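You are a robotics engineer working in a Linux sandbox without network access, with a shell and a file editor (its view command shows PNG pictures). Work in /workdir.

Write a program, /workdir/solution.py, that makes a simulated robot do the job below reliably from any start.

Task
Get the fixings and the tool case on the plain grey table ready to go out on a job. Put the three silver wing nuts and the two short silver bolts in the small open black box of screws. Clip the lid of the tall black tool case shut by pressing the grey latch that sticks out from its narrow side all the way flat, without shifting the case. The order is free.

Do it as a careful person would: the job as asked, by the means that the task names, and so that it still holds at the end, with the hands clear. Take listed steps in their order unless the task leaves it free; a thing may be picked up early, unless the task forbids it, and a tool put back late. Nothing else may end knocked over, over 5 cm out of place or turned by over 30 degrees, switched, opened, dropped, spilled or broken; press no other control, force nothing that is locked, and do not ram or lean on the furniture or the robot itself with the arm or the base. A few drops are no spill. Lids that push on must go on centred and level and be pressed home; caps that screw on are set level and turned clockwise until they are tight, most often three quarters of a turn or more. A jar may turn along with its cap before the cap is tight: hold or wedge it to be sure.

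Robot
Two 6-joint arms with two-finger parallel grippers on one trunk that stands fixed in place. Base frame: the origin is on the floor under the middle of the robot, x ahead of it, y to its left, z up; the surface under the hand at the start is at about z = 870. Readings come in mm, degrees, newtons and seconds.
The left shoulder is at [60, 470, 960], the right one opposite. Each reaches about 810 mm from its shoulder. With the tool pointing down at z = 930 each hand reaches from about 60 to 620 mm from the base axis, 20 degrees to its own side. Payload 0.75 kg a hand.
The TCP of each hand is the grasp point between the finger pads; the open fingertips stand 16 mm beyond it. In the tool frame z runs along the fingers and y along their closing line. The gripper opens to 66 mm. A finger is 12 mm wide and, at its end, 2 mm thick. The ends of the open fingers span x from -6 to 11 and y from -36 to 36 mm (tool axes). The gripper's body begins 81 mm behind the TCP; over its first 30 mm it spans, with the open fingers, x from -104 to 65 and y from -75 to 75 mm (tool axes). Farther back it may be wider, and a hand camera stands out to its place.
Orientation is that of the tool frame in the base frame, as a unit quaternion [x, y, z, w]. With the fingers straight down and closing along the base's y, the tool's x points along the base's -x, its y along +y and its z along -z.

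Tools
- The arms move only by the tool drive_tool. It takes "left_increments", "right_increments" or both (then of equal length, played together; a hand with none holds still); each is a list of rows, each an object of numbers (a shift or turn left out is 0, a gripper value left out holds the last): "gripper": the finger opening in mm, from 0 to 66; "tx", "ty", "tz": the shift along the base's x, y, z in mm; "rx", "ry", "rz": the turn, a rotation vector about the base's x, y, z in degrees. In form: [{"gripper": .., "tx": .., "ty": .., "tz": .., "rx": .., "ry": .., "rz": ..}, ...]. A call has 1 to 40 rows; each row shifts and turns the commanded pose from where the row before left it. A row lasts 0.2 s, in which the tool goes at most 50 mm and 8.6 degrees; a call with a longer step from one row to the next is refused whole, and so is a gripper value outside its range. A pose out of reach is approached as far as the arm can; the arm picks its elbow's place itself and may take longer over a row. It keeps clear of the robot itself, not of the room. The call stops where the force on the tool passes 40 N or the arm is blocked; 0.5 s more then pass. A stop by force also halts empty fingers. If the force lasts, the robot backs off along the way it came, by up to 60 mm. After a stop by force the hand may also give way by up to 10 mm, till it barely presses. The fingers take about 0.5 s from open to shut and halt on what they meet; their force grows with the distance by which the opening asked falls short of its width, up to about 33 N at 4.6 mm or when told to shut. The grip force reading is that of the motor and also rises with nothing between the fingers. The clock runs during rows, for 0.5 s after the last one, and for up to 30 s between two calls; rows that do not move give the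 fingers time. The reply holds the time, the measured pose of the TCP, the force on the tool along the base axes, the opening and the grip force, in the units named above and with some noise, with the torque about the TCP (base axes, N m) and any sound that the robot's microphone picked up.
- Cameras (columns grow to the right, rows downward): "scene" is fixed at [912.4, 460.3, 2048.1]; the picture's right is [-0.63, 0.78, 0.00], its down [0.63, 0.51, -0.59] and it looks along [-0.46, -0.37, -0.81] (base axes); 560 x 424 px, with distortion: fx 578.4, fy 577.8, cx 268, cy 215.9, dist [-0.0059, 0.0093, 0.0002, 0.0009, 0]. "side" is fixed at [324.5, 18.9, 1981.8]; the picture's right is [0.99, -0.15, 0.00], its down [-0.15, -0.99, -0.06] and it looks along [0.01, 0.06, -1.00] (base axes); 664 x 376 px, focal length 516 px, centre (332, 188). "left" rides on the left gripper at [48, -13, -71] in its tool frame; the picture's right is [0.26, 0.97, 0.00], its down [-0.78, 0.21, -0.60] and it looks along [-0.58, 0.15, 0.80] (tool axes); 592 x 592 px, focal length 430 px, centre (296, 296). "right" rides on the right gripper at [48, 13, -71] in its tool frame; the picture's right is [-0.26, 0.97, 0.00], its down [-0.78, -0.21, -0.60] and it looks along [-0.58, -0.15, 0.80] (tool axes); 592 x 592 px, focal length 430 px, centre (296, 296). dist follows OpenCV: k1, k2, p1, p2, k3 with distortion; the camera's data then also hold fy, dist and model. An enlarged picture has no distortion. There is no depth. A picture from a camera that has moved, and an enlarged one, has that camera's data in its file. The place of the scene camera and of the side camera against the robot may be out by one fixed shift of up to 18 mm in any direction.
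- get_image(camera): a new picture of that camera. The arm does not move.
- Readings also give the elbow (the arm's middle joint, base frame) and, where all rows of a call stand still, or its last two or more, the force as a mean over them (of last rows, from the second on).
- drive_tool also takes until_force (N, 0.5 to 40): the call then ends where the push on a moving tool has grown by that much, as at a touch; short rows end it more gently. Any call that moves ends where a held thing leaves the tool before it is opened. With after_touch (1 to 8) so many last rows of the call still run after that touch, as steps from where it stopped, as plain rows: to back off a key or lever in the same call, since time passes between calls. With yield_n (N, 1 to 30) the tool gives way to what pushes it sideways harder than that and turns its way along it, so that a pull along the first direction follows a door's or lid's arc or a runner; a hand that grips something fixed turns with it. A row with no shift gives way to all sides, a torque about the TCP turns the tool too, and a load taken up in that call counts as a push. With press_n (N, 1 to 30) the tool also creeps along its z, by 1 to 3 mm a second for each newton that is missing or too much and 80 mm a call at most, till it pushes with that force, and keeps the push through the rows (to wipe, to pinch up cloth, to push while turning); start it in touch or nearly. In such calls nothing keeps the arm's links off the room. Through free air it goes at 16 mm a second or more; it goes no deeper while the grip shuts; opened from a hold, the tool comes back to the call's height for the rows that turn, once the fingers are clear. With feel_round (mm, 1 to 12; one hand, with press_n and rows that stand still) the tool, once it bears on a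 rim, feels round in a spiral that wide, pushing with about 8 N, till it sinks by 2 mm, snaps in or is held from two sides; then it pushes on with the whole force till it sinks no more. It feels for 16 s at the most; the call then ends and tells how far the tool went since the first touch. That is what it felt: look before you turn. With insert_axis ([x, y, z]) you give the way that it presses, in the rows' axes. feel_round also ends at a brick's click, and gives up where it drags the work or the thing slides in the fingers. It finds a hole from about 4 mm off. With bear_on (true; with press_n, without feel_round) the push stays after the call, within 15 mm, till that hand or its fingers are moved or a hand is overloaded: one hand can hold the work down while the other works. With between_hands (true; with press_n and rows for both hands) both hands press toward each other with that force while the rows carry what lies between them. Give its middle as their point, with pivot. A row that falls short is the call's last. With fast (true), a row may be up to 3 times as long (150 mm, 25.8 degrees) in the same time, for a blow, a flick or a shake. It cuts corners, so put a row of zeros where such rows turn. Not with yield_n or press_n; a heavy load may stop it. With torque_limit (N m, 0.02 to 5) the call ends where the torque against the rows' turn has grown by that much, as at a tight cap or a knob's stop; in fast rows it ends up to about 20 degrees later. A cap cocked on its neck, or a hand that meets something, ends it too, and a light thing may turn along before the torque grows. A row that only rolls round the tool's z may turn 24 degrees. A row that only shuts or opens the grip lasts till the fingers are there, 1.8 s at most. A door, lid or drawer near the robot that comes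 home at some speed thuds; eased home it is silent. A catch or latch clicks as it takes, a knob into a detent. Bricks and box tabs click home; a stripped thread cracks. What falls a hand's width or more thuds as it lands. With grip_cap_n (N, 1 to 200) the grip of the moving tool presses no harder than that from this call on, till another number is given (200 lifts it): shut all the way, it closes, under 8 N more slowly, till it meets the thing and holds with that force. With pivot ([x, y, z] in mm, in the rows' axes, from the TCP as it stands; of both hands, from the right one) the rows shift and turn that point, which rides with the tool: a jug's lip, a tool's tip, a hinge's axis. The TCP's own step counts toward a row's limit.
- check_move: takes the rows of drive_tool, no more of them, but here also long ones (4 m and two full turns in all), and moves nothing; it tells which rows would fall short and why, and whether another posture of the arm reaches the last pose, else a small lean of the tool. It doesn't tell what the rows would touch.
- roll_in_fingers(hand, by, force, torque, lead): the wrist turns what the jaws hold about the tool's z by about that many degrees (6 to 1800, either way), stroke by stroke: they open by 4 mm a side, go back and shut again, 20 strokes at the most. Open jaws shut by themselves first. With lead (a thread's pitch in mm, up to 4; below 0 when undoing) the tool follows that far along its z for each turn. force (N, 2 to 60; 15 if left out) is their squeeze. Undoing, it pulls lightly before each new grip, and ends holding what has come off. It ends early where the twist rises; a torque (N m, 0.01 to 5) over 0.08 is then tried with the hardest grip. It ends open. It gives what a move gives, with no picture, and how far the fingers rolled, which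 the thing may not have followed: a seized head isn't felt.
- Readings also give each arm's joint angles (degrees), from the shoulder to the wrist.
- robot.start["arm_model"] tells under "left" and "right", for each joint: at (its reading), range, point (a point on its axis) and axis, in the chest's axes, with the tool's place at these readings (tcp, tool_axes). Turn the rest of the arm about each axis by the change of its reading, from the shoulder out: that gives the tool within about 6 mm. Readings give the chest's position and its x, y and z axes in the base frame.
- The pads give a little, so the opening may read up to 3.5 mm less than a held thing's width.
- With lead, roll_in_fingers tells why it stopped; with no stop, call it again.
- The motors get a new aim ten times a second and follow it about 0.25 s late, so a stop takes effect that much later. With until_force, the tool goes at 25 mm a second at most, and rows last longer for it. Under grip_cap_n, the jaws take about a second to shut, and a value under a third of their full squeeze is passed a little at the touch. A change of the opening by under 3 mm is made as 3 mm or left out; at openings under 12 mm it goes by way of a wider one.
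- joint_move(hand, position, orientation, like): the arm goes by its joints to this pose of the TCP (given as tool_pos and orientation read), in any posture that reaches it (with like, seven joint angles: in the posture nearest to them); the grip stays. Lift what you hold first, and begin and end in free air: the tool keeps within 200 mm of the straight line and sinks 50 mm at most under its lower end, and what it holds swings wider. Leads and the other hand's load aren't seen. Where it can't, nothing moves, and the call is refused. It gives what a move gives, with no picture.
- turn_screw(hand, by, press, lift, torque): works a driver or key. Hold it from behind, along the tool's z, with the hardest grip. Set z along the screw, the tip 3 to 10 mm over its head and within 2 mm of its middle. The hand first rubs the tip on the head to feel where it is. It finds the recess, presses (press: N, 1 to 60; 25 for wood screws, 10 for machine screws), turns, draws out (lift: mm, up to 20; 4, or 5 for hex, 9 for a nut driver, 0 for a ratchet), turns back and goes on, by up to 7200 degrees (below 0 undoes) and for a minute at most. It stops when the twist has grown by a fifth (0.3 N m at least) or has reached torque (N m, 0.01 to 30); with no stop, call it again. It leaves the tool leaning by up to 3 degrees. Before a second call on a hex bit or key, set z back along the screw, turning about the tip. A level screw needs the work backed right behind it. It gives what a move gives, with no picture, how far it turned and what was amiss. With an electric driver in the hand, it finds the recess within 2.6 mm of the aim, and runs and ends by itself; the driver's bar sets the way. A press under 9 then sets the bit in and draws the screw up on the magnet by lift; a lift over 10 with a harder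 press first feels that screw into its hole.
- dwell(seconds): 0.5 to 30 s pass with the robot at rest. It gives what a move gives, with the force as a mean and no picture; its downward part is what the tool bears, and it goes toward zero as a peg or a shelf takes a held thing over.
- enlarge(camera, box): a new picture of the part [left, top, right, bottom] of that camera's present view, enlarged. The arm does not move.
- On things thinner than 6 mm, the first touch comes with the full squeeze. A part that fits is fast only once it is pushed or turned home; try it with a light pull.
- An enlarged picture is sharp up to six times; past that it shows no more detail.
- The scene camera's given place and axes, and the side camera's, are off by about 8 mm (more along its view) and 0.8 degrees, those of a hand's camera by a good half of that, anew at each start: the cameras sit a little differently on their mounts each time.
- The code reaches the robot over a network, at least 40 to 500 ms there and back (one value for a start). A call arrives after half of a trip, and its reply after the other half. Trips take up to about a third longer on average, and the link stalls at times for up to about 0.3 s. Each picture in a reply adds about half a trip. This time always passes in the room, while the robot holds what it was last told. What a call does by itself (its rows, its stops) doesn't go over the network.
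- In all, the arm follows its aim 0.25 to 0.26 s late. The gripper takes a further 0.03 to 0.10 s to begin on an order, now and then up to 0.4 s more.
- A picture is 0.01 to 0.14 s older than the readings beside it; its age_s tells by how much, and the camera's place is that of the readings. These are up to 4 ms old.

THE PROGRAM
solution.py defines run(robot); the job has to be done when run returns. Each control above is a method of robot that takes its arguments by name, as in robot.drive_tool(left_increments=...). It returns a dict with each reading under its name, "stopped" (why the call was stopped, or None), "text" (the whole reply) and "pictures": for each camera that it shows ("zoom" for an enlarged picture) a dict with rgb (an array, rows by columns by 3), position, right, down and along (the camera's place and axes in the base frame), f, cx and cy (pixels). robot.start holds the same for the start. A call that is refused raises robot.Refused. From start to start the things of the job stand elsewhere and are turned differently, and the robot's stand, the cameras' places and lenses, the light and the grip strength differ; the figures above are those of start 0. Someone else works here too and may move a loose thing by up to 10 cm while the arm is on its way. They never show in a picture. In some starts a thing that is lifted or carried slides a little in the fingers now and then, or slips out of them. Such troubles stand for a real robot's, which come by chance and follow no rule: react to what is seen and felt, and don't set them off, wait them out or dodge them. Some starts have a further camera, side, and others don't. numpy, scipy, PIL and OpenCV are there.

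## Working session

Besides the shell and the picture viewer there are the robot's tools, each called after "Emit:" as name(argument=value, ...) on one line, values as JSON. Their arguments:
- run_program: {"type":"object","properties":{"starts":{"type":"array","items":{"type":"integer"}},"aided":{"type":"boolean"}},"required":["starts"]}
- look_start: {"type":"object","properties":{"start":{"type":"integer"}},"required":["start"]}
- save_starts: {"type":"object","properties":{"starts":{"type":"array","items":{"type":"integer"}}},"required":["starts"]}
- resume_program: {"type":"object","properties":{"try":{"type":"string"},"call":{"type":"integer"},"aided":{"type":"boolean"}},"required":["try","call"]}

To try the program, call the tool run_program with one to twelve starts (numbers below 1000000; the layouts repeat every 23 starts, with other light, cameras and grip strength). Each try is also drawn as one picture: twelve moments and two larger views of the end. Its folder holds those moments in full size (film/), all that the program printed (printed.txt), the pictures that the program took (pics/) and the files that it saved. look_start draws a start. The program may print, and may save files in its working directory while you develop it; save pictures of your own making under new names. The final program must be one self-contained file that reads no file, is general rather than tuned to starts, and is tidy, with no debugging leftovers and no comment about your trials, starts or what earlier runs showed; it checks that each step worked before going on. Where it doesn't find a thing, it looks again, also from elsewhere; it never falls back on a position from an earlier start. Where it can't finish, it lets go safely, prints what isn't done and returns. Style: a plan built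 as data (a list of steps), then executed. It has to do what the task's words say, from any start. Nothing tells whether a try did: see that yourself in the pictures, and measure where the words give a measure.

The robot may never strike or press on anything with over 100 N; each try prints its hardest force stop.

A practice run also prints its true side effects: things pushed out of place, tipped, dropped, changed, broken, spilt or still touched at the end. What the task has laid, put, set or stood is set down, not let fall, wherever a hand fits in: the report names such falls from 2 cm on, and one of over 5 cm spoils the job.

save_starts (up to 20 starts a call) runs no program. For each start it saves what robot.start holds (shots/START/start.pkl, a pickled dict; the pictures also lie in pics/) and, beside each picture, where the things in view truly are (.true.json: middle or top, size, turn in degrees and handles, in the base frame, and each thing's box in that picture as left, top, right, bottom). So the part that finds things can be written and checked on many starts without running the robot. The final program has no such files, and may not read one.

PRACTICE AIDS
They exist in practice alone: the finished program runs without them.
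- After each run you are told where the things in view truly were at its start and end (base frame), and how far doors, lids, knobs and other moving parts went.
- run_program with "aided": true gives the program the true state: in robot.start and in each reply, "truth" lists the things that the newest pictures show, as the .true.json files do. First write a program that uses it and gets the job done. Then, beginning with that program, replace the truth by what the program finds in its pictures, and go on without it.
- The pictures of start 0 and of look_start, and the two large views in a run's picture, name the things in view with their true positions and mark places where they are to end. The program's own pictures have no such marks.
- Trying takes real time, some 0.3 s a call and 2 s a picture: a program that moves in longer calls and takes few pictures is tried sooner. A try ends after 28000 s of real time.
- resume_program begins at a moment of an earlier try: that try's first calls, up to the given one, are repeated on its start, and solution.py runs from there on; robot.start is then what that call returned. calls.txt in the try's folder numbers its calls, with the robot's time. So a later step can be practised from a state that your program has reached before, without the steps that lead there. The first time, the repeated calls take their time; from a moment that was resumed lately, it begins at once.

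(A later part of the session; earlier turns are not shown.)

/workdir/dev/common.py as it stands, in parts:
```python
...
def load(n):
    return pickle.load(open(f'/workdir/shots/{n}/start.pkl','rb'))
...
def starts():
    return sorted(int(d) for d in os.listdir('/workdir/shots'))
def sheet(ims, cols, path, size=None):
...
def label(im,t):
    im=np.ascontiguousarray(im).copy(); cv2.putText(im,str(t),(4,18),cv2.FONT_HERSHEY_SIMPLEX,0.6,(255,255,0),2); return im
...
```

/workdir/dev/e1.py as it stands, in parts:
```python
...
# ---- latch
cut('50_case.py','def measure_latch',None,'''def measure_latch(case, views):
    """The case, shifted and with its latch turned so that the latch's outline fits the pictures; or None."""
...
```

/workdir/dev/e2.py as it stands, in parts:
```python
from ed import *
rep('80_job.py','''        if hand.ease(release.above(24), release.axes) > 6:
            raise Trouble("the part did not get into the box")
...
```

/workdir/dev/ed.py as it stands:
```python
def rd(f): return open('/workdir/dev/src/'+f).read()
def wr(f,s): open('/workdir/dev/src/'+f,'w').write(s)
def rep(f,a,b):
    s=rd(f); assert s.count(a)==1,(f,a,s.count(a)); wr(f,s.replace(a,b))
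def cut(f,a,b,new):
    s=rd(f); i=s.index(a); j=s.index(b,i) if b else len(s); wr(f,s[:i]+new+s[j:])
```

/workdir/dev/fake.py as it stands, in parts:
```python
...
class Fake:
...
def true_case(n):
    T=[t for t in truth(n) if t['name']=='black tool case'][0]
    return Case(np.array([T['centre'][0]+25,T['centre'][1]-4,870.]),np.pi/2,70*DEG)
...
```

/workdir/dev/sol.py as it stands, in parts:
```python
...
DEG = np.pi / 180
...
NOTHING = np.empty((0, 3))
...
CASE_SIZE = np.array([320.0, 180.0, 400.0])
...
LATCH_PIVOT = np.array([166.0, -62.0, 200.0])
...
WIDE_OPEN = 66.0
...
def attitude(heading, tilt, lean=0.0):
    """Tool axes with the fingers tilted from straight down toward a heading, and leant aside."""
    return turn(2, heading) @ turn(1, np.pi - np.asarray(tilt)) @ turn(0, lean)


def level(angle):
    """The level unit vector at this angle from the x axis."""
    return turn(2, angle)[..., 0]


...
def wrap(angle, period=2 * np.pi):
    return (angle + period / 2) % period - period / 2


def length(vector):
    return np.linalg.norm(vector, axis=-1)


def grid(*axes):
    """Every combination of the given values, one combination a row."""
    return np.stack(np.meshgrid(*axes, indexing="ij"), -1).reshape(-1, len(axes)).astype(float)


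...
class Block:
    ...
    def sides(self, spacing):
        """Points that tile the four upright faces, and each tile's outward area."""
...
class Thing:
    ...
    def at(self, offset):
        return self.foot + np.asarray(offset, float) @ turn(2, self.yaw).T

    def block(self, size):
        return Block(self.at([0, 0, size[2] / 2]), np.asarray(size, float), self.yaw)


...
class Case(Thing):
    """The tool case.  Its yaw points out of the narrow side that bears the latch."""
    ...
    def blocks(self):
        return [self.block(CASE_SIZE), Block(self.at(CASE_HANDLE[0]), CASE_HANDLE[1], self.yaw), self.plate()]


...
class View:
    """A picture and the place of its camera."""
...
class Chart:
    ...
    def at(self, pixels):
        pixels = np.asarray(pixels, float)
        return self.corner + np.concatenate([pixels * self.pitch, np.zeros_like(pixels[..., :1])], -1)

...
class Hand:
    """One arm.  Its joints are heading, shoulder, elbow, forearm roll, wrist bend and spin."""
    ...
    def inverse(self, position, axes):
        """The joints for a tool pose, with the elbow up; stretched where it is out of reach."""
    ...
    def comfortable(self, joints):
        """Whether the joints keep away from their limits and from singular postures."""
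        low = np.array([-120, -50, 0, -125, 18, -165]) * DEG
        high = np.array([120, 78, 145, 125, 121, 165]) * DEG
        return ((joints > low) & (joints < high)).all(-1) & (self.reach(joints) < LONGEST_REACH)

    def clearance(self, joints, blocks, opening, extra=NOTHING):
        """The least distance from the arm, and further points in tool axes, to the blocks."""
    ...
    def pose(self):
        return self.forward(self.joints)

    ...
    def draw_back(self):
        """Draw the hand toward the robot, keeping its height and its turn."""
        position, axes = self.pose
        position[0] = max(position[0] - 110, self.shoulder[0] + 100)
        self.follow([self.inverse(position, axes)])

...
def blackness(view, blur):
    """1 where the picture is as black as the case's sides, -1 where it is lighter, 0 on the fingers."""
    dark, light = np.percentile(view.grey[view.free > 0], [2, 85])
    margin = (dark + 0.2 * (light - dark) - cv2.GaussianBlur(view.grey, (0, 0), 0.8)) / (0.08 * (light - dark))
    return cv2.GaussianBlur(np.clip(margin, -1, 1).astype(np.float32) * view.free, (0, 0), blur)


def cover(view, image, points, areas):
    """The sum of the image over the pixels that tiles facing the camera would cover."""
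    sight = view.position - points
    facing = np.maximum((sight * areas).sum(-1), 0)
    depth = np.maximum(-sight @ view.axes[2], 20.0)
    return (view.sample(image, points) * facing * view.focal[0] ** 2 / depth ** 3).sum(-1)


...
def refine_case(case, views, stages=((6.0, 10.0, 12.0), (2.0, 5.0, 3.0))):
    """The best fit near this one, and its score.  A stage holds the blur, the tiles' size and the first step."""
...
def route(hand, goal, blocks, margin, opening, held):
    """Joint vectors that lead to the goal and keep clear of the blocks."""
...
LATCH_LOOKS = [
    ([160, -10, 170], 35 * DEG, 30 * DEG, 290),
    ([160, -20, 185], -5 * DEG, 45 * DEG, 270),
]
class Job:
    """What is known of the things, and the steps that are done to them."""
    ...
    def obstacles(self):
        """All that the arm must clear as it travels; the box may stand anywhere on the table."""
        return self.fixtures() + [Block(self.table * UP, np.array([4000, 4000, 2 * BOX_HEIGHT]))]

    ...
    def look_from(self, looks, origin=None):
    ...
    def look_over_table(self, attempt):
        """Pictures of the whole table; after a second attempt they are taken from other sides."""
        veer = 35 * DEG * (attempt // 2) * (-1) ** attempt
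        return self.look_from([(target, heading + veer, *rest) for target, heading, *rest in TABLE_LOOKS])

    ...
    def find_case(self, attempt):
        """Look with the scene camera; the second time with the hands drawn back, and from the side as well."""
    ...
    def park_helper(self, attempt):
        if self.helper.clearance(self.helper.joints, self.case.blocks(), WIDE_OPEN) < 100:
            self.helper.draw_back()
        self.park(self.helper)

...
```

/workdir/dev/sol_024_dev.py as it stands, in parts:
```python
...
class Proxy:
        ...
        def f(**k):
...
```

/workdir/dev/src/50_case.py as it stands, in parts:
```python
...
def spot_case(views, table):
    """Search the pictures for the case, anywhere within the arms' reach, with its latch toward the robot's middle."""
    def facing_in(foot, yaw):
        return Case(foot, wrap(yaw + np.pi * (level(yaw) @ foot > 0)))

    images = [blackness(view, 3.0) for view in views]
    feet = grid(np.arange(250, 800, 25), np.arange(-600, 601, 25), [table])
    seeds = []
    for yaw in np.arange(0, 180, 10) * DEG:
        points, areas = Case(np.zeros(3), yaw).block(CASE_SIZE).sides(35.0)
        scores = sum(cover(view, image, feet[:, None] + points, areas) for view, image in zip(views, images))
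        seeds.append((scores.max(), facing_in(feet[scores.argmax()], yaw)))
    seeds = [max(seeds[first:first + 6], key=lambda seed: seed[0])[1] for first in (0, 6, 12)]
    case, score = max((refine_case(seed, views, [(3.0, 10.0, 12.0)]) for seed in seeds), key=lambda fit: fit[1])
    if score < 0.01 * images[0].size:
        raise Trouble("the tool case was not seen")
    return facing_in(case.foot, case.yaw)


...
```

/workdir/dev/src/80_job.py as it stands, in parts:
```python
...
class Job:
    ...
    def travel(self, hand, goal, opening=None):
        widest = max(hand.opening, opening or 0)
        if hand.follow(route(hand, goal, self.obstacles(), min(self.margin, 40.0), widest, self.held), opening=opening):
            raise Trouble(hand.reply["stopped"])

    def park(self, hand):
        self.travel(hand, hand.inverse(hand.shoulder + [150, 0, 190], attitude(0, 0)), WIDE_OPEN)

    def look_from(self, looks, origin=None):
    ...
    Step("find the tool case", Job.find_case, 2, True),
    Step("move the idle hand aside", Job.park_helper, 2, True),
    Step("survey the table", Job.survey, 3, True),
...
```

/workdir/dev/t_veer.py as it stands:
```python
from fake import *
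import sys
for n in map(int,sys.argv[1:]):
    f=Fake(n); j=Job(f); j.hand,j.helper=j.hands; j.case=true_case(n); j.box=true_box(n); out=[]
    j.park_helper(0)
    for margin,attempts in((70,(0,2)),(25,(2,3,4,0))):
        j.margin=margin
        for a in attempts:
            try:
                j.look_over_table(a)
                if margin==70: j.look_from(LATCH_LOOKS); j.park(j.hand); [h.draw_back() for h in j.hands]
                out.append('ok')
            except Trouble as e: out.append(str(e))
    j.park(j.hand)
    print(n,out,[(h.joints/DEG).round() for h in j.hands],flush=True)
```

View /workdir/view/a.png

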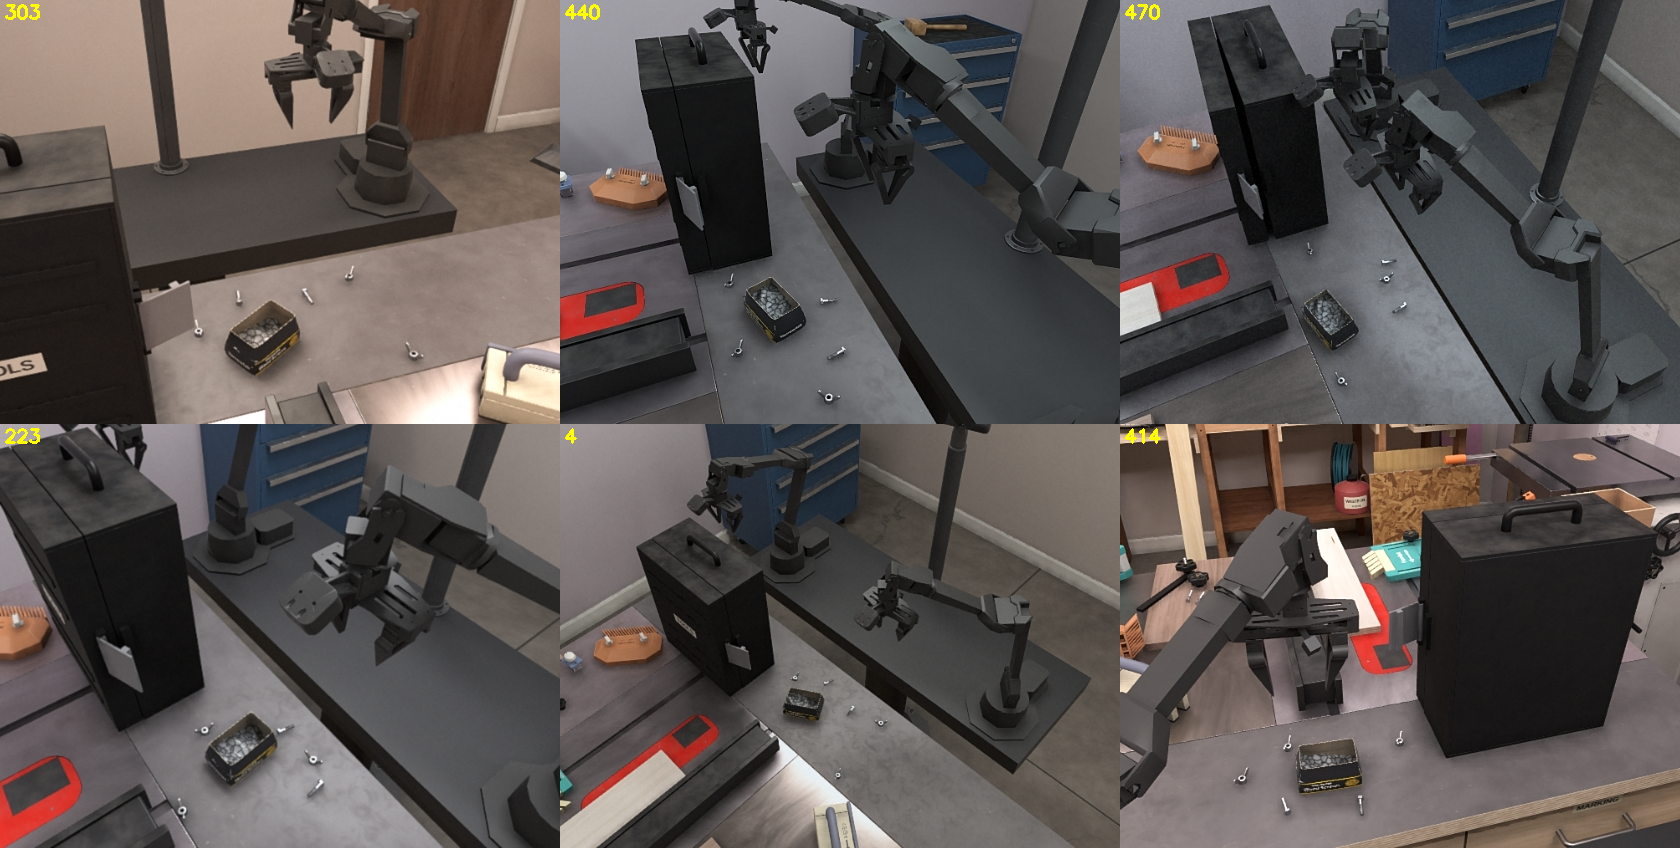

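```bash
cd /workdir/dev; cat > t_case5.py <<'E'
from common import *
from sol import *
import sys
from fake import true_case
def facing_in(foot, yaw):
    return Case(foot, wrap(yaw + np.pi * (level(yaw) @ foot > 0)))
for n in starts()[int(sys.argv[1])::2]:
    s=load(n); T=true_case(n); views=[View(s['pictures']['scene'])]; table=870.
    images = [blackness(view, 3.0) for view in views]
    feet = grid(np.arange(250, 800, 25), np.arange(-600, 601, 25), [table])
    seeds = []
    for yaw in np.arange(0, 180, 10) * DEG:
        points, areas = Case(np.zeros(3), yaw).block(CASE_SIZE).sides(35.0)
        scores = sum(cover(view, image, feet[:, None] + points, areas) for view, image in zip(views, images))
        seeds.append((scores.max(), facing_in(feet[scores.argmax()], yaw)))
    seeds = [max(seeds[first:first + 6], key=lambda seed: seed[0])[1] for first in (0, 6, 12)]
    fits=[refine_case(seed, views, [(3.0, 10.0, 12.0)]) for seed in seeds]
    top=max(f[1] for f in fits)
    print(n,' | '.join('%4.0f %.3f e%3.0f'%(c.yaw/DEG,sc/top,length(c.at(LATCH_PIVOT)-T.at(LATCH_PIVOT))) for c,sc in fits),flush=True)
E
(python3 t_case5.py 0 > a.txt 2>&1 &) ; python3 t_case5.py 1 > b.txt 2>&1; sleep 15; python3 - <<'E'
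import re
for l in open('/workdir/dev/a.txt').readlines()+open('/workdir/dev/b.txt').readlines():
    n=l.split()[0]; F=[(float(a),float(b),float(c)) for a,b,c in re.findall(r'(-?\d+) (\d\.\d+) e *(\d+)',l)]
    bad=[f for f in F if f[2]>60 and f[1]>0.93]
    if bad or F[1][2]>45: print(l.strip())
E
```

```text
28  -90 1.000 e356 |   90 1.000 e 11 |   90 1.000 e 11
30  -92 0.964 e336 |   88 1.000 e 22 |  268 0.964 e336
103  -91 1.000 e355 |   89 1.000 e  3 |   89 1.000 e  3
203  -94 0.977 e323 |   86 1.000 e 28 |  176 0.474 e279
207  -90 0.999 e369 |   90 1.000 e 28 |   90 1.000 e 28
209  -89 0.999 e353 |   91 1.000 e 17 |   91 1.000 e 17
224  -93 0.957 e347 |   88 1.000 e 12 |  213 0.778 e354
228  -90 0.998 e363 |   90 1.000 e  9 |   90 1.000 e  9
230  -92 1.000 e349 |   88 1.000 e 18 |   87 1.000 e 18
238  -89 0.998 e351 |   91 0.999 e 19 |   91 1.000 e 18
303 -177 1.000 e291 |   97 0.998 e  9 |  128 0.953 e 37
401  -89 0.999 e346 |   91 1.000 e  9 |  165 0.683 e153
405  -92 1.000 e347 |   88 1.000 e 24 |   88 1.000 e 24
413  -89 0.973 e343 |   90 1.000 e 14 |  183 0.388 e285
422  -90 1.000 e337 |   89 1.000 e 20 |   90 1.000 e 21
424  -90 1.000 e357 |   90 1.000 e 15 |   90 1.000 e 14
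428  -90 1.000 e361 |   90 1.000 e 12 |   89 1.000 e 13
440 -101 0.973 e341 |   82 1.000 e 16 |  183 0.271 e294
444  -88 0.996 e353 |   91 1.000 e 21 |   91 1.000 e 20
448  -88 0.998 e333 |   91 1.000 e 40 |   91 1.000 e 41
454  -87 0.996 e356 |   92 0.998 e 32 |   92 1.000 e 34
458 -170 0.941 e303 |   97 0.998 e  8 |   93 1.000 e 11
460  -91 0.976 e372 |   89 1.000 e 21 |   94 0.989 e 20
470  -98 0.978 e342 |   82 1.000 e 39 |  177 0.535 e258
478  -86 0.998 e365 |   94 1.000 e 31 |   94 1.000 e 30
5  -93 0.970 e343 |   88 1.000 e 13 |  174 0.613 e268
9  -93 0.968 e354 |   88 1.000 e  2 |  267 0.969 e353
17  -91 0.970 e350 |   89 1.000 e  7 |  177 0.382 e277
23 -102 0.935 e322 |   87 1.000 e 31 |  173 0.622 e274
27  -92 0.973 e370 |   88 1.000 e 19 |  179 0.202 e290
208  -90 0.994 e356 |   89 1.000 e  3 |   90 1.000 e  1
214  -91 0.981 e354 |   90 1.000 e  4 |   90 0.999 e  4
227  -90 0.990 e361 |   90 1.000 e 14 |   90 1.000 e 15
229  -92 0.975 e332 |   87 1.000 e 29 |  177 0.272 e311
404  -93 0.975 e331 |   87 1.000 e 21 |  173 0.515 e269
410  -88 0.995 e350 |   93 1.000 e 34 |   93 1.000 e 34
414  -89 0.999 e365 |   91 0.999 e 41 |   91 1.000 e 41
421  -91 0.962 e359 |   89 1.000 e  6 |   89 1.000 e  6
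429  -89 0.998 e364 |   90 1.000 e 10 |   91 1.000 e  7
435  -90 0.999 e350 |   89 0.999 e 22 |   90 1.000 e 18
447  -91 0.966 e372 |   90 1.000 e 28 |  168 0.629 e229
461  -88 0.999 e352 |   90 0.999 e 33 |   91 1.000 e 37
467  -87 0.997 e346 |   93 1.000 e 32 |   93 1.000 e 32
473  -91 0.998 e363 |   89 1.000 e 15 |  269 0.998 e363
475  -87 0.974 e348 |   92 1.000 e  6 |   93 1.000 e  6
```

```bash
cd /workdir/dev; python3 - <<'E'
from ed import *
rep('50_case.py','''    """Search the pictures for the case, anywhere within the arms' reach, with its latch toward the robot's middle."""
''','''    """Search the pictures for the case, anywhere within the arms' reach, with its latch toward the robot's middle.

    A corner alone fits either way round; of such fits, the one that stands along the table is taken.
    """
''')
rep('50_case.py','''    case, score = max((refine_case(seed, views, [(3.0, 10.0, 12.0)]) for seed in seeds), key=lambda fit: fit[1])
''','''    fits = [refine_case(seed, views, [(3.0, 10.0, 12.0)]) for seed in seeds]
    case, score = max(fits, key=lambda fit: fit[1] * (1 - 0.15 * np.cos(fit[0].yaw) ** 2))
''')
E
python3 build.py
cat > t_coarse.py <<'E'
from fake import *
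import sys
for n in starts()[int(sys.argv[1])::2]:
    f=Fake(n); j=Job(f); T=true_case(n); worst=[1e9]
    orig=Hand.follow
    def follow(self,path,step=32.0,opening=None):
        a=self.joints
        for g in path:
            J=np.linspace(a,g,20); a=g
            if self is j.hand: worst[0]=min(worst[0],self.clearance(J,T.blocks(),66.).min())
        return orig(self,path,step,opening)
    Hand.follow=follow
    try:
        j.find_case(0); c=j.case; e=length(c.at(LATCH_PIVOT)-T.at(LATCH_PIVOT))
        j.park_helper(0); j.look_over_table(0); j.look_from(LATCH_LOOKS); r='ok'
    except Trouble as t: r=str(t)
    Hand.follow=orig
    print(n,r,'err',round(e),'yaw',round(c.yaw/DEG),'clear',round(worst[0]),flush=True)
E
(python3 t_coarse.py 0 > a.txt 2>&1 &) ; time python3 t_coarse.py 1 > b.txt 2>&1; sleep 25; cat a.txt b.txt | wc -l; grep -hv ' ok ' a.txt b.txt; cat a.txt b.txt | grep ' ok ' | sort -k8 -n | head -8;  cat a.txt b.txt | grep ' ok ' | sort -k4 -n | tail -5; grep -h '^303\|^458' a.txt b.txt
```

```text
152
470 there is no clear way for the arm err 39 yaw 82 clear 1000000000
423 there is no clear way for the arm err 25 yaw 88 clear 1000000000
201 ok err 38 yaw 90 clear 37
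202 ok err 18 yaw 92 clear 39
474 ok err 31 yaw 90 clear 39
458 ok err 11 yaw 93 clear 44
226 ok err 25 yaw 87 clear 46
227 ok err 15 yaw 90 clear 47
416 ok err 25 yaw 89 clear 47
20 ok err 15 yaw 90 clear 48
414 ok err 41 yaw 91 clear 81
406 ok err 43 yaw 90 clear 108
7 ok err 43 yaw 89 clear 96
200 ok err 44 yaw 88 clear 96
210 ok err 45 yaw 90 clear 108
303 ok err 9 yaw 97 clear 90
458 ok err 11 yaw 93 clear 44
real	1m58.311s
user	1m45.877s
sys	0m10.103s
```

```bash
cd /workdir/dev; cat > t_near.py <<'E'
from fake import *
R=[]
for n in starts():
    f=Fake(n); j=Job(f); T=true_case(n)
    c=[h.clearance(h.joints,T.blocks(),66.) for h in j.hands]
    R.append((min(c),n,np.round(c),np.round(f.start['right_tool_pos']),T.foot,np.round(f.start['right_wrist_force'])))
for r in sorted(R,key=lambda r:r[0])[:14]: print(r[1:])
E
python3 t_near.py; python3 - <<'E'
import sys; sys.path.insert(0,'/workdir/dev')
from common import *
ims=[label(load(n)['pictures'][c]['rgb'],f'{n} {c}') for n in (423,470) for c in ('scene','side','right')]
sheet(ims,3,'/workdir/view/a.png',(560,424))
E
```

```text
(423, array([175.,  -2.]), array([ 269., -109., 1177.]), array([ 420., -290.,  870.]), array([0., 1., 1.]))
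(469, array([255.,  -2.]), array([ 269., -109., 1177.]), array([ 420., -290.,  870.]), array([2., 0., 2.]))
(426, array([200.,   1.]), array([ 270., -108., 1176.]), array([ 470., -290.,  870.]), array([2., 1., 0.]))
(406, array([223.,   1.]), array([ 270., -107., 1176.]), array([ 470., -290.,  870.]), array([-0., -1., -0.]))
(475, array([257.,   3.]), array([ 269., -111., 1176.]), array([ 470., -290.,  870.]), array([-1., -0., -1.]))
(3, array([212.,   3.]), array([ 268., -111., 1176.]), array([ 470., -290.,  870.]), array([-1., -1., -2.]))
(471, array([260.,   3.]), array([ 271., -104., 1176.]), array([ 470., -290.,  870.]), array([1., 1., 2.]))
(403, array([253.,   4.]), array([ 267., -114., 1176.]), array([ 470., -290.,  870.]), array([0., 0., 1.]))
(470, array([180.,   5.]), array([ 271.,  -96., 1173.]), array([ 426., -287.,  870.]), array([-1., -1., -2.]))
(13, array([176.,   6.]), array([ 272., -101., 1177.]), array([ 420., -290.,  870.]), array([1., 1., 1.]))
(464, array([229.,  21.]), array([ 300., -470., 1158.]), array([ 520., -290.,  870.]), array([-0.,  0., -1.]))
(234, array([269.,  21.]), array([ 300., -470., 1159.]), array([ 520., -290.,  870.]), array([ 0., -1., -0.]))
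(418, array([224.,  21.]), array([ 300., -470., 1158.]), array([ 520., -290.,  870.]), array([ 0., -0., -1.]))
(211, array([221.,  21.]), array([ 300., -470., 1158.]), array([ 520., -290.,  870.]), array([1., 0., 0.]))
```

View /workdir/view/a.png

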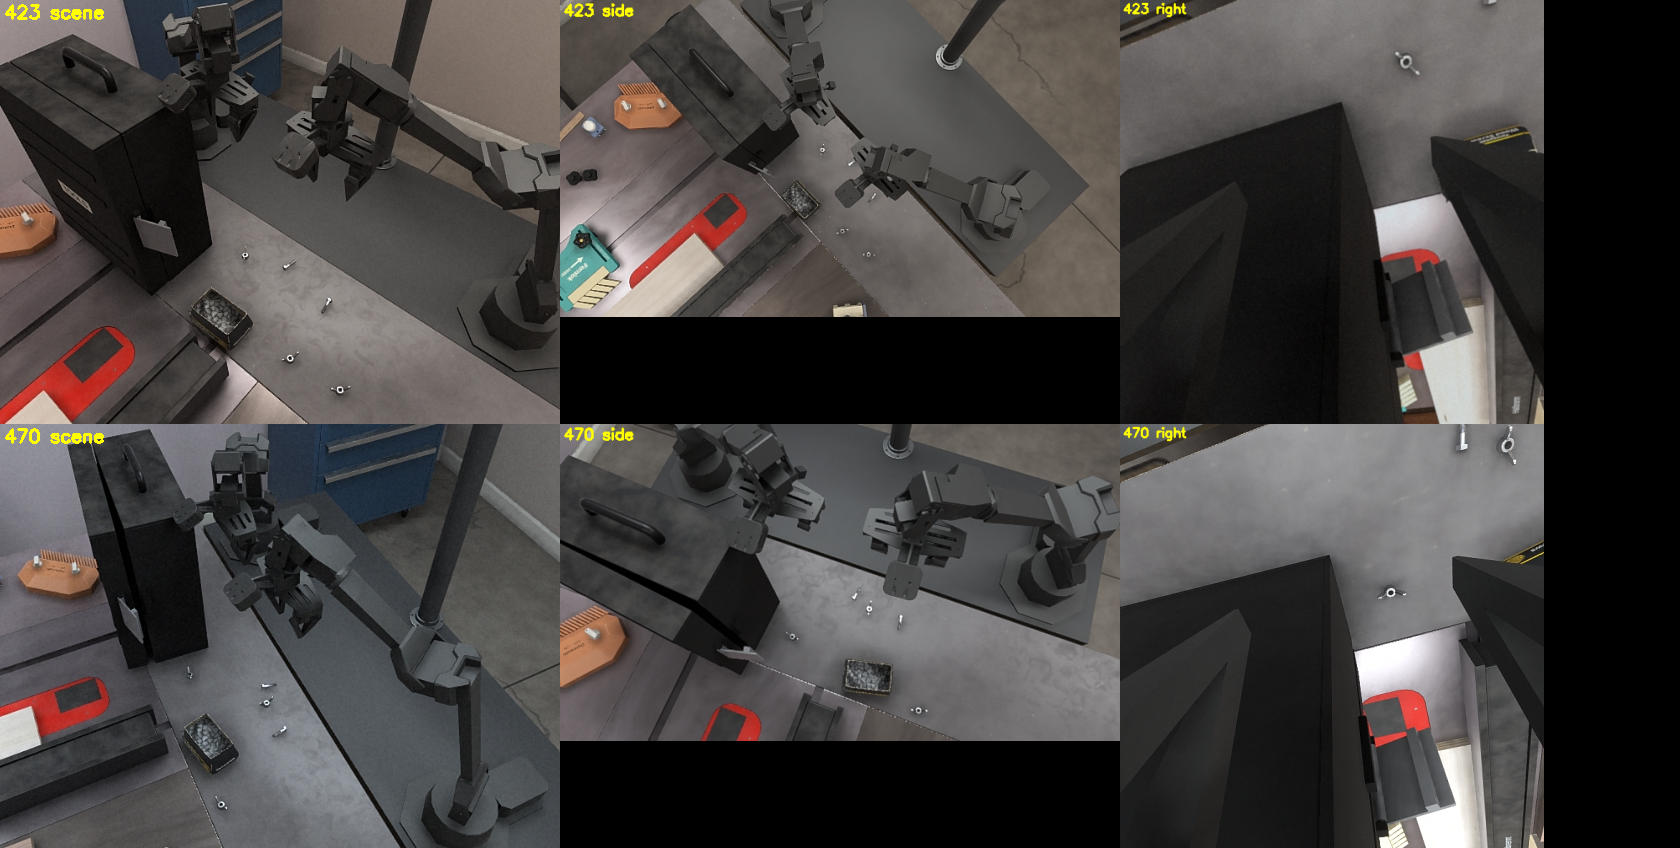

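```bash
cd /workdir/dev; cat > t_park.py <<'E'
from fake import *
for n in (423,470,469,13):
    f=Fake(n); j=Job(f); T=true_case(n); j.find_case(0); h=j.helper
    print(n,j.case.foot.round(),round(j.case.yaw/DEG),T.foot)
    h.draw_back(); print(' drawn',h.pose[0].round(),(h.joints/DEG).round(),h.clearance(h.joints,j.obstacles(),66.))
    g=h.inverse(h.shoulder+[150,0,190],attitude(0,0)); print(' goal',(g/DEG).round(),h.clearance(g,j.obstacles(),66.),h.clearance(g,T.blocks(),66.))
    print(' line',h.clearance(np.linspace(h.joints,g,12),j.obstacles(),66.).round())
E
python3 t_park.py; python3 - <<'E'
import sys; sys.path.insert(0,'/workdir/dev')
from common import *
print(load(0)['arm_model']['right']['range'])
import collections
print(collections.Counter(tuple((np.round(np.array(load(n)[h+'_tool_pos'])/20)*20).astype(int)) for n in starts() for h in('left','right')))
E
```

```text
423 [ 404. -264.  870.] 88 [ 420. -290.  870.]
 drawn [ 160. -109. 1177.] [ 74.  20.  44.   0. 116.  74.] 50.748853135171146
 goal [  0. -25.  93.   0. 112.   0.] 24.77916506510354 11.999999999999986
 line [ 51.  15.   6.   8.   2.  -7.  -9.   2.  -4. -11.   4.  25.]
470 [ 442. -281.  870.] 82 [ 426. -287.  870.]
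 drawn [ 161.  -96. 1173.] [ 75.  23.  40.   0. 117.  74.] 102.79443741566016
 goal [  0. -25.  93.   0. 112.   0.] 22.879088273819846 17.99999999999993
 line [103.  63.  29.   8.   9.   9.   7.   3.  -2.  -9.  -3.  23.]
469 [ 419. -293.  870.] 90 [ 420. -290.  870.]
 drawn [ 160. -109. 1177.] [ 74.  20.  44.   0. 116.  74.] 61.43266171448505
 goal [  0. -25.  93.   0. 112.   0.] 9.6996171628317 11.90000000000002
 line [ 61.  27.   6.   8.   9.   8.   6.   2.  -4. -11.  -8.  10.]
13 [ 418. -279.  870.] 89 [ 420. -290.  870.]
 drawn [ 162. -101. 1177.] [ 74.  22.  41.   0. 117.  74.] 60.50310435577754
 goal [  0. -25.  93.   0. 112.   0.] 10.815657277629478 12.100000000000009
 line [ 61.  25.   7.  10.  11.   4.   1.   4.  -2. -10. -12.  11.]
[[-175.0, 175.0], [-104.0, 70.0], [0.0, 0.0], [2.0, 178.0], [-175.0, 175.0], [-105.0, 126.0], [-175.0, 175.0]]
Counter({(np.int64(300), np.int64(-480), np.int64(1160)): 81, (np.int64(280), np.int64(-560), np.int64(1160)): 34, (np.int64(280), np.int64(220), np.int64(1180)): 28, (np.int64(300), np.int64(-460), np.int64(1160)): 27, (np.int64(300), np.int64(200), np.int64(1180)): 21, (np.int64(300), np.int64(180), np.int64(1180)): 21, (np.int64(260), np.int64(120), np.int64(1180)): 21, (np.int64(260), np.int64(140), np.int64(1180)): 18, (np.int64(300), np.int64(300), np.int64(1180)): 11, (np.int64(280), np.int64(200), np.int64(1180)): 10, (np.int64(280), np.int64(300), np.int64(1180)): 5, (np.int64(280), np.int64(-100), np.int64(1180)): 5, (np.int64(280), np.int64(220), np.int64(1200)): 4, (np.int64(300), np.int64(280), np.int64(1180)): 4, (np.int64(260), np.int64(-120), np.int64(1180)): 3, (np.int64(260), np.int64(220), np.int64(1180)): 2, (np.int64(320), np.int64(280), np.int64(1180)): 2, (np.int64(260), np.int64(-100), np.int64(1180)):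 2, (np.int64(280), np.int64(320), np.int64(1180)): 1, (np.int64(260), np.int64(240), np.int64(1180)): 1, (np.int64(300), np.int64(300), np.int64(1200)): 1, (np.int64(300), np.int64(200), np.int64(1200)): 1, (np.int64(260), np.int64(100), np.int64(1180)): 1})
```

```bash
cd /workdir/dev; cat > t_park.py <<'E'
from fake import *
import sys
rng=np.random.default_rng(0)
seen={}
for n in starts():
    s=load(n); T=true_case(n); seen.setdefault((tuple(np.round(np.array(s['right_tool_pos'])/30)),tuple(T.foot)),n)
S=list(seen.values()); print(len(S))
F={n:Fake(n) for n in S}
for off,head in (([150,0,190],0),([120,0,150],90),([130,30,150],60),([110,0,150],45),([110,0,150],0)):
    fails=0;tot=0;worst=[];fl=set()
    for n in S:
        T=true_case(n)
        for k in range(8):
            f=F[n]; f.r={k:v for k,v in f.start.items() if k not in('pictures','arm_model')}
            j=Job(f); j.hand,j.helper=j.hands; h=j.helper
            yaw=T.yaw+rng.normal()*3*DEG
            j.case=Case(T.at([160,0,0])+np.r_[rng.uniform(-40,40,2),0]-160*level(yaw),yaw,70*DEG)
            if h.clearance(h.joints,j.case.blocks(),66.)<100: h.draw_back()
            sg=np.sign(h.shoulder[1])
            g=h.inverse(h.shoulder+np.array(off)*[1,sg,1],attitude(sg*head*DEG,0)); tot+=1
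            try:
                p=route(h,g,j.obstacles(),40.,66.,NOTHING); a=h.joints; w=1e9
                for q in p: w=min(w,h.clearance(np.linspace(a,q,20),T.blocks(),66.).min()); a=q
                worst.append(w)
            except Trouble: fails+=1; fl.add(n)
    print(off,head,(g/DEG).round(),h.comfortable(g),'fails',fails,'/',tot,fl,'clear',np.percentile(worst,[0,5,50]).round(),flush=True)
E
time python3 t_park.py
```

```text
10
[150, 0, 190] 0 [  0. -25.  93.   0. 112.   0.] True fails 11 / 80 {471, 13, 470, 423} clear [ 7. 12. 54.]
[120, 0, 150] 90 [  0. -33. 105.  -0. 108.  90.] True fails 1 / 80 {13} clear [19. 24. 74.]
[130, 30, 150] 60 [-13. -30. 104.  -0. 107.  47.] True fails 1 / 80 {13} clear [ 9. 19. 71.]
[110, 0, 150] 45 [  0. -35. 106.  -0. 109.  45.] True fails 0 / 80 set() clear [20. 30. 79.]
[110, 0, 150] 0 [  0. -35. 106.   0. 109.   0.] True fails 4 / 80 {13, 470, 423} clear [12. 21. 52.]
real	0m35.261s
user	0m32.644s
sys	0m2.677s
```

```bash
cd /workdir/dev; python3 - <<'E'
from ed import *
rep('80_job.py','''        self.travel(hand, hand.inverse(hand.shoulder + [150, 0, 190], attitude(0, 0)), WIDE_OPEN)
''','''        outward = np.sign(hand.shoulder[1]) * 45 * DEG
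        self.travel(hand, hand.inverse(hand.shoulder + [110, 0, 150], attitude(outward, 0)), WIDE_OPEN)
''')
rep('80_job.py','''Job.park_helper, 2, True)''','''Job.park_helper, 2)''')
E
python3 build.py; (python3 t_coarse.py 0 > a.txt 2>&1 &) ; time python3 t_coarse.py 1 > b.txt 2>&1; sleep 25; cat a.txt b.txt | wc -l; grep -hv ' ok ' a.txt b.txt; python3 t_veer.py 0 3 4 9 13 423; python3 build.py devtail trace exp_full
```

```text
152
0 ['ok', 'ok', 'ok', 'ok', 'ok', 'ok'] [array([  0., -35., 106.,   0., 109., -45.]), array([  0., -36., 106.,  -0., 110.,  45.])]
3 ['ok', 'ok', 'ok', 'ok', 'ok', 'ok'] [array([ -0., -35., 106.,  -0., 109., -45.]), array([  0., -36., 106.,   0., 110.,  45.])]
4 ['ok', 'ok', 'ok', 'ok', 'ok', 'ok'] [array([  0., -35., 106.,  -0., 109., -45.]), array([  0., -36., 106.,   0., 110.,  45.])]
9 ['ok', 'ok', 'ok', 'ok', 'ok', 'ok'] [array([  0., -35., 106.,   0., 109., -45.]), array([  0., -36., 106.,  -0., 110.,  45.])]
13 ['ok', 'ok', 'ok', 'ok', 'ok', 'ok'] [array([  0., -35., 106.,  -0., 109., -45.]), array([  0., -36., 106.,  -0., 110.,  45.])]
423 ['ok', 'ok', 'ok', 'ok', 'ok', 'ok'] [array([ -0., -35., 106.,   0., 109., -45.]), array([  0., -36., 106.,  -0., 110.,  45.])]
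real	2m1.799s
user	1m48.074s
sys	0m10.815s
```

Emit:
run_program(starts=[470,423,303,458,440,469])

```text
start 470: the program ran to its end; ended at 480 s after 228 calls; force stops 0; side effects: none; picture: runs/035_start470/film.png
truly, at the start (base frame, mm): wing nut middle [290.0, 84.0, 880.0], turned 7.0 degrees; box of wood screws middle [443.0, 133.0, 896.0], turned 103.0 degrees; wing nut middle [471.0, 261.0, 880.0], turned -73.0 degrees; wing nut middle [416.0, -62.0, 880.0], turned 81.0 degrees; short hex bolt middle [297.0, 162.0, 874.0], turned -90.0 degrees; short hex bolt middle [263.0, 42.0, 874.0], turned -90.0 degrees; tool case catch middle [508.0, -99.0, 1070.0], turned to 70.0 degrees (shut 0.0, open 80.0); black tool case middle [401.0, -283.0, 1090.0], turned 87.0 degrees; tool case lid middle [512.0, -297.0, 1072.0], turned to 2.5 degrees (shut 0.0, open 170.0)
truly, at the end (base frame, mm): wing nut middle [434.0, 109.0, 884.0], turned 40.0 degrees; box of wood screws middle [443.0, 133.0, 896.0], turned 103.0 degrees; wing nut middle [442.0, 151.0, 883.0], turned -167.0 degrees; wing nut middle [445.0, 139.0, 889.0], turned 103.0 degrees; short hex bolt middle [443.0, 130.0, 878.0], turned -89.0 degrees; short hex bolt middle [452.0, 107.0, 877.0], turned 22.0 degrees; tool case catch middle [455.0, -135.0, 1070.0], turned to -0.0 degrees (shut 0.0, open 80.0); black tool case middle [394.0, -298.0, 1090.0], turned 88.0 degrees; tool case lid middle [498.0, -306.0, 1072.0], turned to 0.0 degrees (shut 0.0, open 170.0); right outfeed drawer middle [314.0, -387.0, 726.0], slid to 0.0 (shut 0.0, open 220.0); left magnet knob middle [572.0, -475.0, 921.0], turned to 0.0 degrees (shut 0.0, open 180.0)
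truly, parts that move: tool case catch turns from 0 (shut) to 80 (open) degrees: 70 at the start, -0 to 70 on the way, -0 at the end; tool case lid turns from 0 (shut) to 170 (open) degrees: 2.5 at the start, -0 to 2.5 on the way, 0 at the end; right outfeed drawer slides from 0 (shut) to 220 (open) mm: 0 at the start, 0 to 0 on the way, 0 at the end; left magnet knob turns from 0 (shut) to 180 (open) degrees: 0 at the start, 0 to 0 on the way, 0 at the end; small magnetic board comb slides from 0 (shut) to 8 (open) mm: -0 at the start, -0 to -0 on the way, -0 at the end; flat board near knob turns from 0 (shut) to 270 (open) degrees: 0 at the start, 0 to 0 on the way, 0 at the end; middle outfeed drawer slides from 0 (shut) to 220 (open) mm: 0 at the start, 0 to 0 on the way, 0 at the end
T: put part 3 of  0 the part is no longer where it was seen
T: see that no pa 0 the fingers did not get down to the table

start 423: the program ran to its end; ended at 498 s after 217 calls; force stops 0; side effects: none; picture: runs/035_start423/film.png
truly, at the start (base frame, mm): wing nut middle [420.0, 279.0, 880.0], turned 136.0 degrees; box of wood screws middle [459.0, 23.0, 896.0], turned 91.0 degrees; wing nut middle [431.0, 175.0, 880.0], turned -24.0 degrees; wing nut middle [308.0, -49.0, 880.0], turned -145.0 degrees; short hex bolt middle [297.0, 162.0, 874.0], turned -90.0 degrees; short hex bolt middle [263.0, 42.0, 874.0], turned -90.0 degrees; tool case catch middle [475.0, -95.0, 1070.0], turned to 70.0 degrees (shut 0.0, open 80.0); black tool case middle [395.0, -286.0, 1090.0], turned 90.0 degrees; tool case lid middle [499.0, -291.0, 1072.0], turned to 0.0 degrees (shut 0.0, open 170.0)
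truly, at the end (base frame, mm): wing nut middle [457.0, 7.0, 880.0], turned 5.0 degrees; box of wood screws middle [459.0, 23.0, 896.0], turned 91.0 degrees; wing nut middle [455.0, 21.0, 883.0], turned -164.0 degrees; wing nut middle [454.0, 21.0, 892.0], turned 164.0 degrees; short hex bolt middle [470.0, 18.0, 877.0], turned 178.0 degrees; short hex bolt middle [454.0, -7.0, 877.0], turned -83.0 degrees; tool case catch middle [446.0, -124.0, 1070.0], turned to -0.0 degrees (shut 0.0, open 80.0); black tool case middle [392.0, -290.0, 1090.0], turned 91.0 degrees; tool case lid middle [497.0, -293.0, 1072.0], turned to 0.0 degrees (shut 0.0, open 170.0); right outfeed drawer middle [314.0, -387.0, 726.0], slid to 0.0 (shut 0.0, open 220.0); left magnet knob middle [572.0, -475.0, 921.0], turned to 0.0 degrees (shut 0.0, open 180.0)
truly, parts that move: tool case catch turns from 0 (shut) to 80 (open) degrees: 70 at the start, -0 to 70 on the way, -0 at the end; tool case lid turns from 0 (shut) to 170 (open) degrees: 0 at the start, 0 to 0.1 on the way, 0 at the end; right outfeed drawer slides from 0 (shut) to 220 (open) mm: 0 at the start, 0 to 0 on the way, 0 at the end; left magnet knob turns from 0 (shut) to 180 (open) degrees: 0 at the start, 0 to 0 on the way, 0 at the end; middle outfeed drawer slides from 0 (shut) to 220 (open) mm: 0 at the start, 0 to 0 on the way, 0 at the end
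T: put part 5 of  0 the part is no longer where it was seen

start 303: the program ran to its end; ended at 418 s after 190 calls; force stops 0; side effects: none; picture: runs/035_start303/film.png
truly, at the start (base frame, mm): wing nut middle [366.0, 254.0, 880.0], turned 135.0 degrees; box of wood screws middle [482.0, 55.0, 896.0], turned 121.0 degrees; wing nut middle [571.0, 279.0, 880.0], turned 20.0 degrees; wing nut middle [426.0, -41.0, 880.0], turned -177.0 degrees; short hex bolt middle [397.0, 162.0, 874.0], turned -90.0 degrees; short hex bolt middle [363.0, 42.0, 874.0], turned -90.0 degrees; tool case catch middle [575.0, -95.0, 1070.0], turned to 70.0 degrees (shut 0.0, open 80.0); black tool case middle [495.0, -286.0, 1090.0], turned 90.0 degrees; tool case lid middle [599.0, -291.0, 1072.0], turned to 0.0 degrees (shut 0.0, open 170.0); left magnet knob middle [673.0, -475.0, 921.0], turned to 0.0 degrees (shut 0.0, open 180.0)
truly, at the end (base frame, mm): wing nut middle [488.0, 75.0, 878.0], turned -24.0 degrees; box of wood screws middle [482.0, 55.0, 896.0], turned 121.0 degrees; wing nut middle [483.0, 56.0, 886.0], turned 17.0 degrees; wing nut middle [478.0, 32.0, 884.0], turned -136.0 degrees; short hex bolt middle [489.0, 53.0, 878.0], turned -127.0 degrees; short hex bolt middle [481.0, 39.0, 877.0], turned 25.0 degrees; tool case catch middle [549.0, -122.0, 1070.0], turned to -0.0 degrees (shut 0.0, open 80.0); black tool case middle [494.0, -288.0, 1090.0], turned 90.0 degrees
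truly, parts that move: tool case catch turns from 0 (shut) to 80 (open) degrees: 70 at the start, -0 to 70 on the way, -0 at the end; tool case lid turns from 0 (shut) to 170 (open) degrees: 0 at the start, 0 to 0 on the way, 0 at the end; left magnet knob turns from 0 (shut) to 180 (open) degrees: 0 at the start, 0 to 0 on the way, 0 at the end; middle outfeed drawer slides from 0 (shut) to 220 (open) mm: 0 at the start, 0 to 0 on the way, 0 at the end; right outfeed drawer slides from 0 (shut) to 220 (open) mm: 0 at the start, 0 to 0 on the way, 0 at the end

start 458: the program ran to its end; ended at 381 s after 182 calls; force stops 0; side effects: none; picture: runs/035_start458/film.png
truly, at the start (base frame, mm): wing nut middle [431.0, 76.0, 880.0], turned -127.0 degrees; box of wood screws middle [488.0, 200.0, 896.0], turned -2.0 degrees; wing nut middle [408.0, 314.0, 880.0], turned -160.0 degrees; wing nut middle [532.0, 73.0, 880.0], turned -119.0 degrees; short hex bolt middle [347.0, 212.0, 874.0], turned -90.0 degrees; short hex bolt middle [313.0, 92.0, 874.0], turned -90.0 degrees; tool case catch middle [525.0, -45.0, 1070.0], turned to 70.0 degrees (shut 0.0, open 80.0); black tool case middle [445.0, -236.0, 1090.0], turned 90.0 degrees; tool case lid middle [549.0, -241.0, 1072.0], turned to 0.0 degrees (shut 0.0, open 170.0); left magnet knob middle [623.0, -425.0, 921.0], turned to 0.0 degrees (shut 0.0, open 180.0); magnetic board comb middle [628.0, -507.0, 882.0], slid to 0.0 (shut 0.0, open 9.0)
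truly, at the end (base frame, mm): wing nut middle [489.0, 198.0, 895.0], turned 180.0 degrees; box of wood screws middle [488.0, 200.0, 896.0], turned -2.0 degrees; wing nut middle [471.0, 200.0, 883.0], turned 88.0 degrees; wing nut middle [496.0, 193.0, 880.0], turned -58.0 degrees; short hex bolt middle [525.0, 192.0, 878.0], turned 168.0 degrees; tool case catch middle [497.0, -74.0, 1070.0], turned to -0.0 degrees (shut 0.0, open 80.0); black tool case middle [443.0, -240.0, 1090.0], turned 91.0 degrees; tool case lid middle [547.0, -243.0, 1072.0], turned to 0.0 degrees (shut 0.0, open 170.0); right outfeed drawer middle [364.0, -337.0, 726.0], slid to 0.0 (shut 0.0, open 220.0)
truly, parts that move: tool case catch turns from 0 (shut) to 80 (open) degrees: 70 at the start, -0 to 70 on the way, -0 at the end; tool case lid turns from 0 (shut) to 170 (open) degrees: 0 at the start, 0 to 0 on the way, 0 at the end; left magnet knob turns from 0 (shut) to 180 (open) degrees: 0 at the start, 0 to 0 on the way, 0 at the end; magnetic board comb slides from 0 (shut) to 9 (open) mm: 0 at the start, 0 to 0 on the way, 0 at the end; right outfeed drawer slides from 0 (shut) to 220 (open) mm: 0 at the start, 0 to 0 on the way, 0 at the end; middle outfeed drawer slides from 0 (shut) to 220 (open) mm: 0 at the start, 0 to 0 on the way, 0 at the end; left outfeed drawer slides from 0 (shut) to 220 (open) mm: 0 at the start, 0 to 0 on the way, 0 at the end

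start 440: the program ran to its end; ended at 451 s after 217 calls; force stops 0; side effects: none; picture: runs/035_start440/film.png
truly, at the start (base frame, mm): wing nut middle [503.0, 97.0, 880.0], turned 49.0 degrees; box of wood screws middle [422.0, 40.0, 896.0], turned 108.0 degrees; wing nut middle [388.0, 235.0, 880.0], turned 142.0 degrees; wing nut middle [485.0, -73.0, 880.0], turned -130.0 degrees; short hex bolt middle [347.0, 162.0, 874.0], turned -90.0 degrees; short hex bolt middle [313.0, 42.0, 874.0], turned -90.0 degrees; tool case catch middle [525.0, -95.0, 1070.0], turned to 70.0 degrees (shut 0.0, open 80.0); black tool case middle [445.0, -286.0, 1090.0], turned 90.0 degrees; tool case lid middle [549.0, -291.0, 1072.0], turned to 0.0 degrees (shut 0.0, open 170.0); left magnet knob middle [623.0, -475.0, 921.0], turned to 0.0 degrees (shut 0.0, open 180.0); magnetic board comb middle [628.0, -557.0, 882.0], slid to 0.0 (shut 0.0, open 9.0)
truly, at the end (base frame, mm): wing nut middle [418.0, 8.0, 884.0], turned 1.0 degrees; box of wood screws middle [422.0, 40.0, 896.0], turned 108.0 degrees; wing nut middle [416.0, 23.0, 880.0], turned -21.0 degrees; wing nut middle [429.0, 47.0, 884.0], turned 117.0 degrees; short hex bolt middle [402.0, 31.0, 878.0], turned 176.0 degrees; short hex bolt middle [434.0, 23.0, 878.0], turned -153.0 degrees; tool case catch middle [500.0, -122.0, 1070.0], turned to -0.0 degrees (shut 0.0, open 80.0); black tool case middle [444.0, -288.0, 1090.0], turned 90.0 degrees; tool case lid middle [549.0, -292.0, 1072.0], turned to 0.0 degrees (shut 0.0, open 170.0); right outfeed drawer middle [364.0, -387.0, 726.0], slid to 0.0 (shut 0.0, open 220.0)
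truly, parts that move: tool case catch turns from 0 (shut) to 80 (open) degrees: 70 at the start, -0 to 70 on the way, -0 at the end; tool case lid turns from 0 (shut) to 170 (open) degrees: 0 at the start, 0 to 0 on the way, 0 at the end; left magnet knob turns from 0 (shut) to 180 (open) degrees: 0 at the start, 0 to 0 on the way, 0 at the end; magnetic board comb slides from 0 (shut) to 9 (open) mm: 0 at the start, 0 to 0 on the way, 0 at the end; middle outfeed drawer slides from 0 (shut) to 220 (open) mm: 0 at the start, 0 to 0 on the way, 0 at the end; right outfeed drawer slides from 0 (shut) to 220 (open) mm: 0 at the start, 0 to 0 on the way, 0 at the end
T: put part 5 of  0 the part is not in the fingers

start 469: the program ran to its end; ended at 417 s after 179 calls; force stops 0; side effects: none; picture: runs/035_start469/film.png
truly, at the start (base frame, mm): wing nut middle [420.0, 279.0, 880.0], turned 136.0 degrees; box of wood screws middle [459.0, 23.0, 896.0], turned 91.0 degrees; wing nut middle [431.0, 175.0, 880.0], turned -24.0 degrees; wing nut middle [308.0, -49.0, 880.0], turned -145.0 degrees; short hex bolt middle [297.0, 162.0, 874.0], turned -90.0 degrees; short hex bolt middle [263.0, 42.0, 874.0], turned -90.0 degrees; tool case catch middle [475.0, -95.0, 1070.0], turned to 70.0 degrees (shut 0.0, open 80.0); black tool case middle [395.0, -286.0, 1090.0], turned 90.0 degrees; tool case lid middle [499.0, -291.0, 1072.0], turned to 0.0 degrees (shut 0.0, open 170.0)
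truly, at the end (base frame, mm): wing nut middle [466.0, -10.0, 878.0], turned 174.0 degrees; box of wood screws middle [459.0, 23.0, 896.0], turned 91.0 degrees; wing nut middle [464.0, 16.0, 883.0], turned 173.0 degrees; wing nut middle [460.0, 27.0, 889.0], turned -82.0 degrees; short hex bolt middle [439.0, 23.0, 878.0], turned 157.0 degrees; short hex bolt middle [455.0, -21.0, 877.0], turned 92.0 degrees; tool case catch middle [446.0, -124.0, 1070.0], turned to -0.0 degrees (shut 0.0, open 80.0); black tool case middle [392.0, -290.0, 1090.0], turned 91.0 degrees; tool case lid middle [497.0, -292.0, 1072.0], turned to 0.0 degrees (shut 0.0, open 170.0); right outfeed drawer middle [314.0, -387.0, 726.0], slid to 0.0 (shut 0.0, open 220.0); left magnet knob middle [572.0, -475.0, 921.0], turned to 0.0 degrees (shut 0.0, open 180.0)
truly, parts that move: tool case catch turns from 0 (shut) to 80 (open) degrees: 70 at the start, -0 to 70 on the way, -0 at the end; tool case lid turns from 0 (shut) to 170 (open) degrees: 0 at the start, 0 to 0.1 on the way, 0 at the end; right outfeed drawer slides from 0 (shut) to 220 (open) mm: 0 at the start, 0 to 0 on the way, 0 at the end; left magnet knob turns from 0 (shut) to 180 (open) degrees: 0 at the start, 0 to 0 on the way, 0 at the end; middle outfeed drawer slides from 0 (shut) to 220 (open) mm: 0 at the start, 0 to 0 on the way, 0 at the end; small magnetic board comb slides from 0 (shut) to 8 (open) mm: -0 at the start, -0 to -0 on the way, -0 at the end
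```

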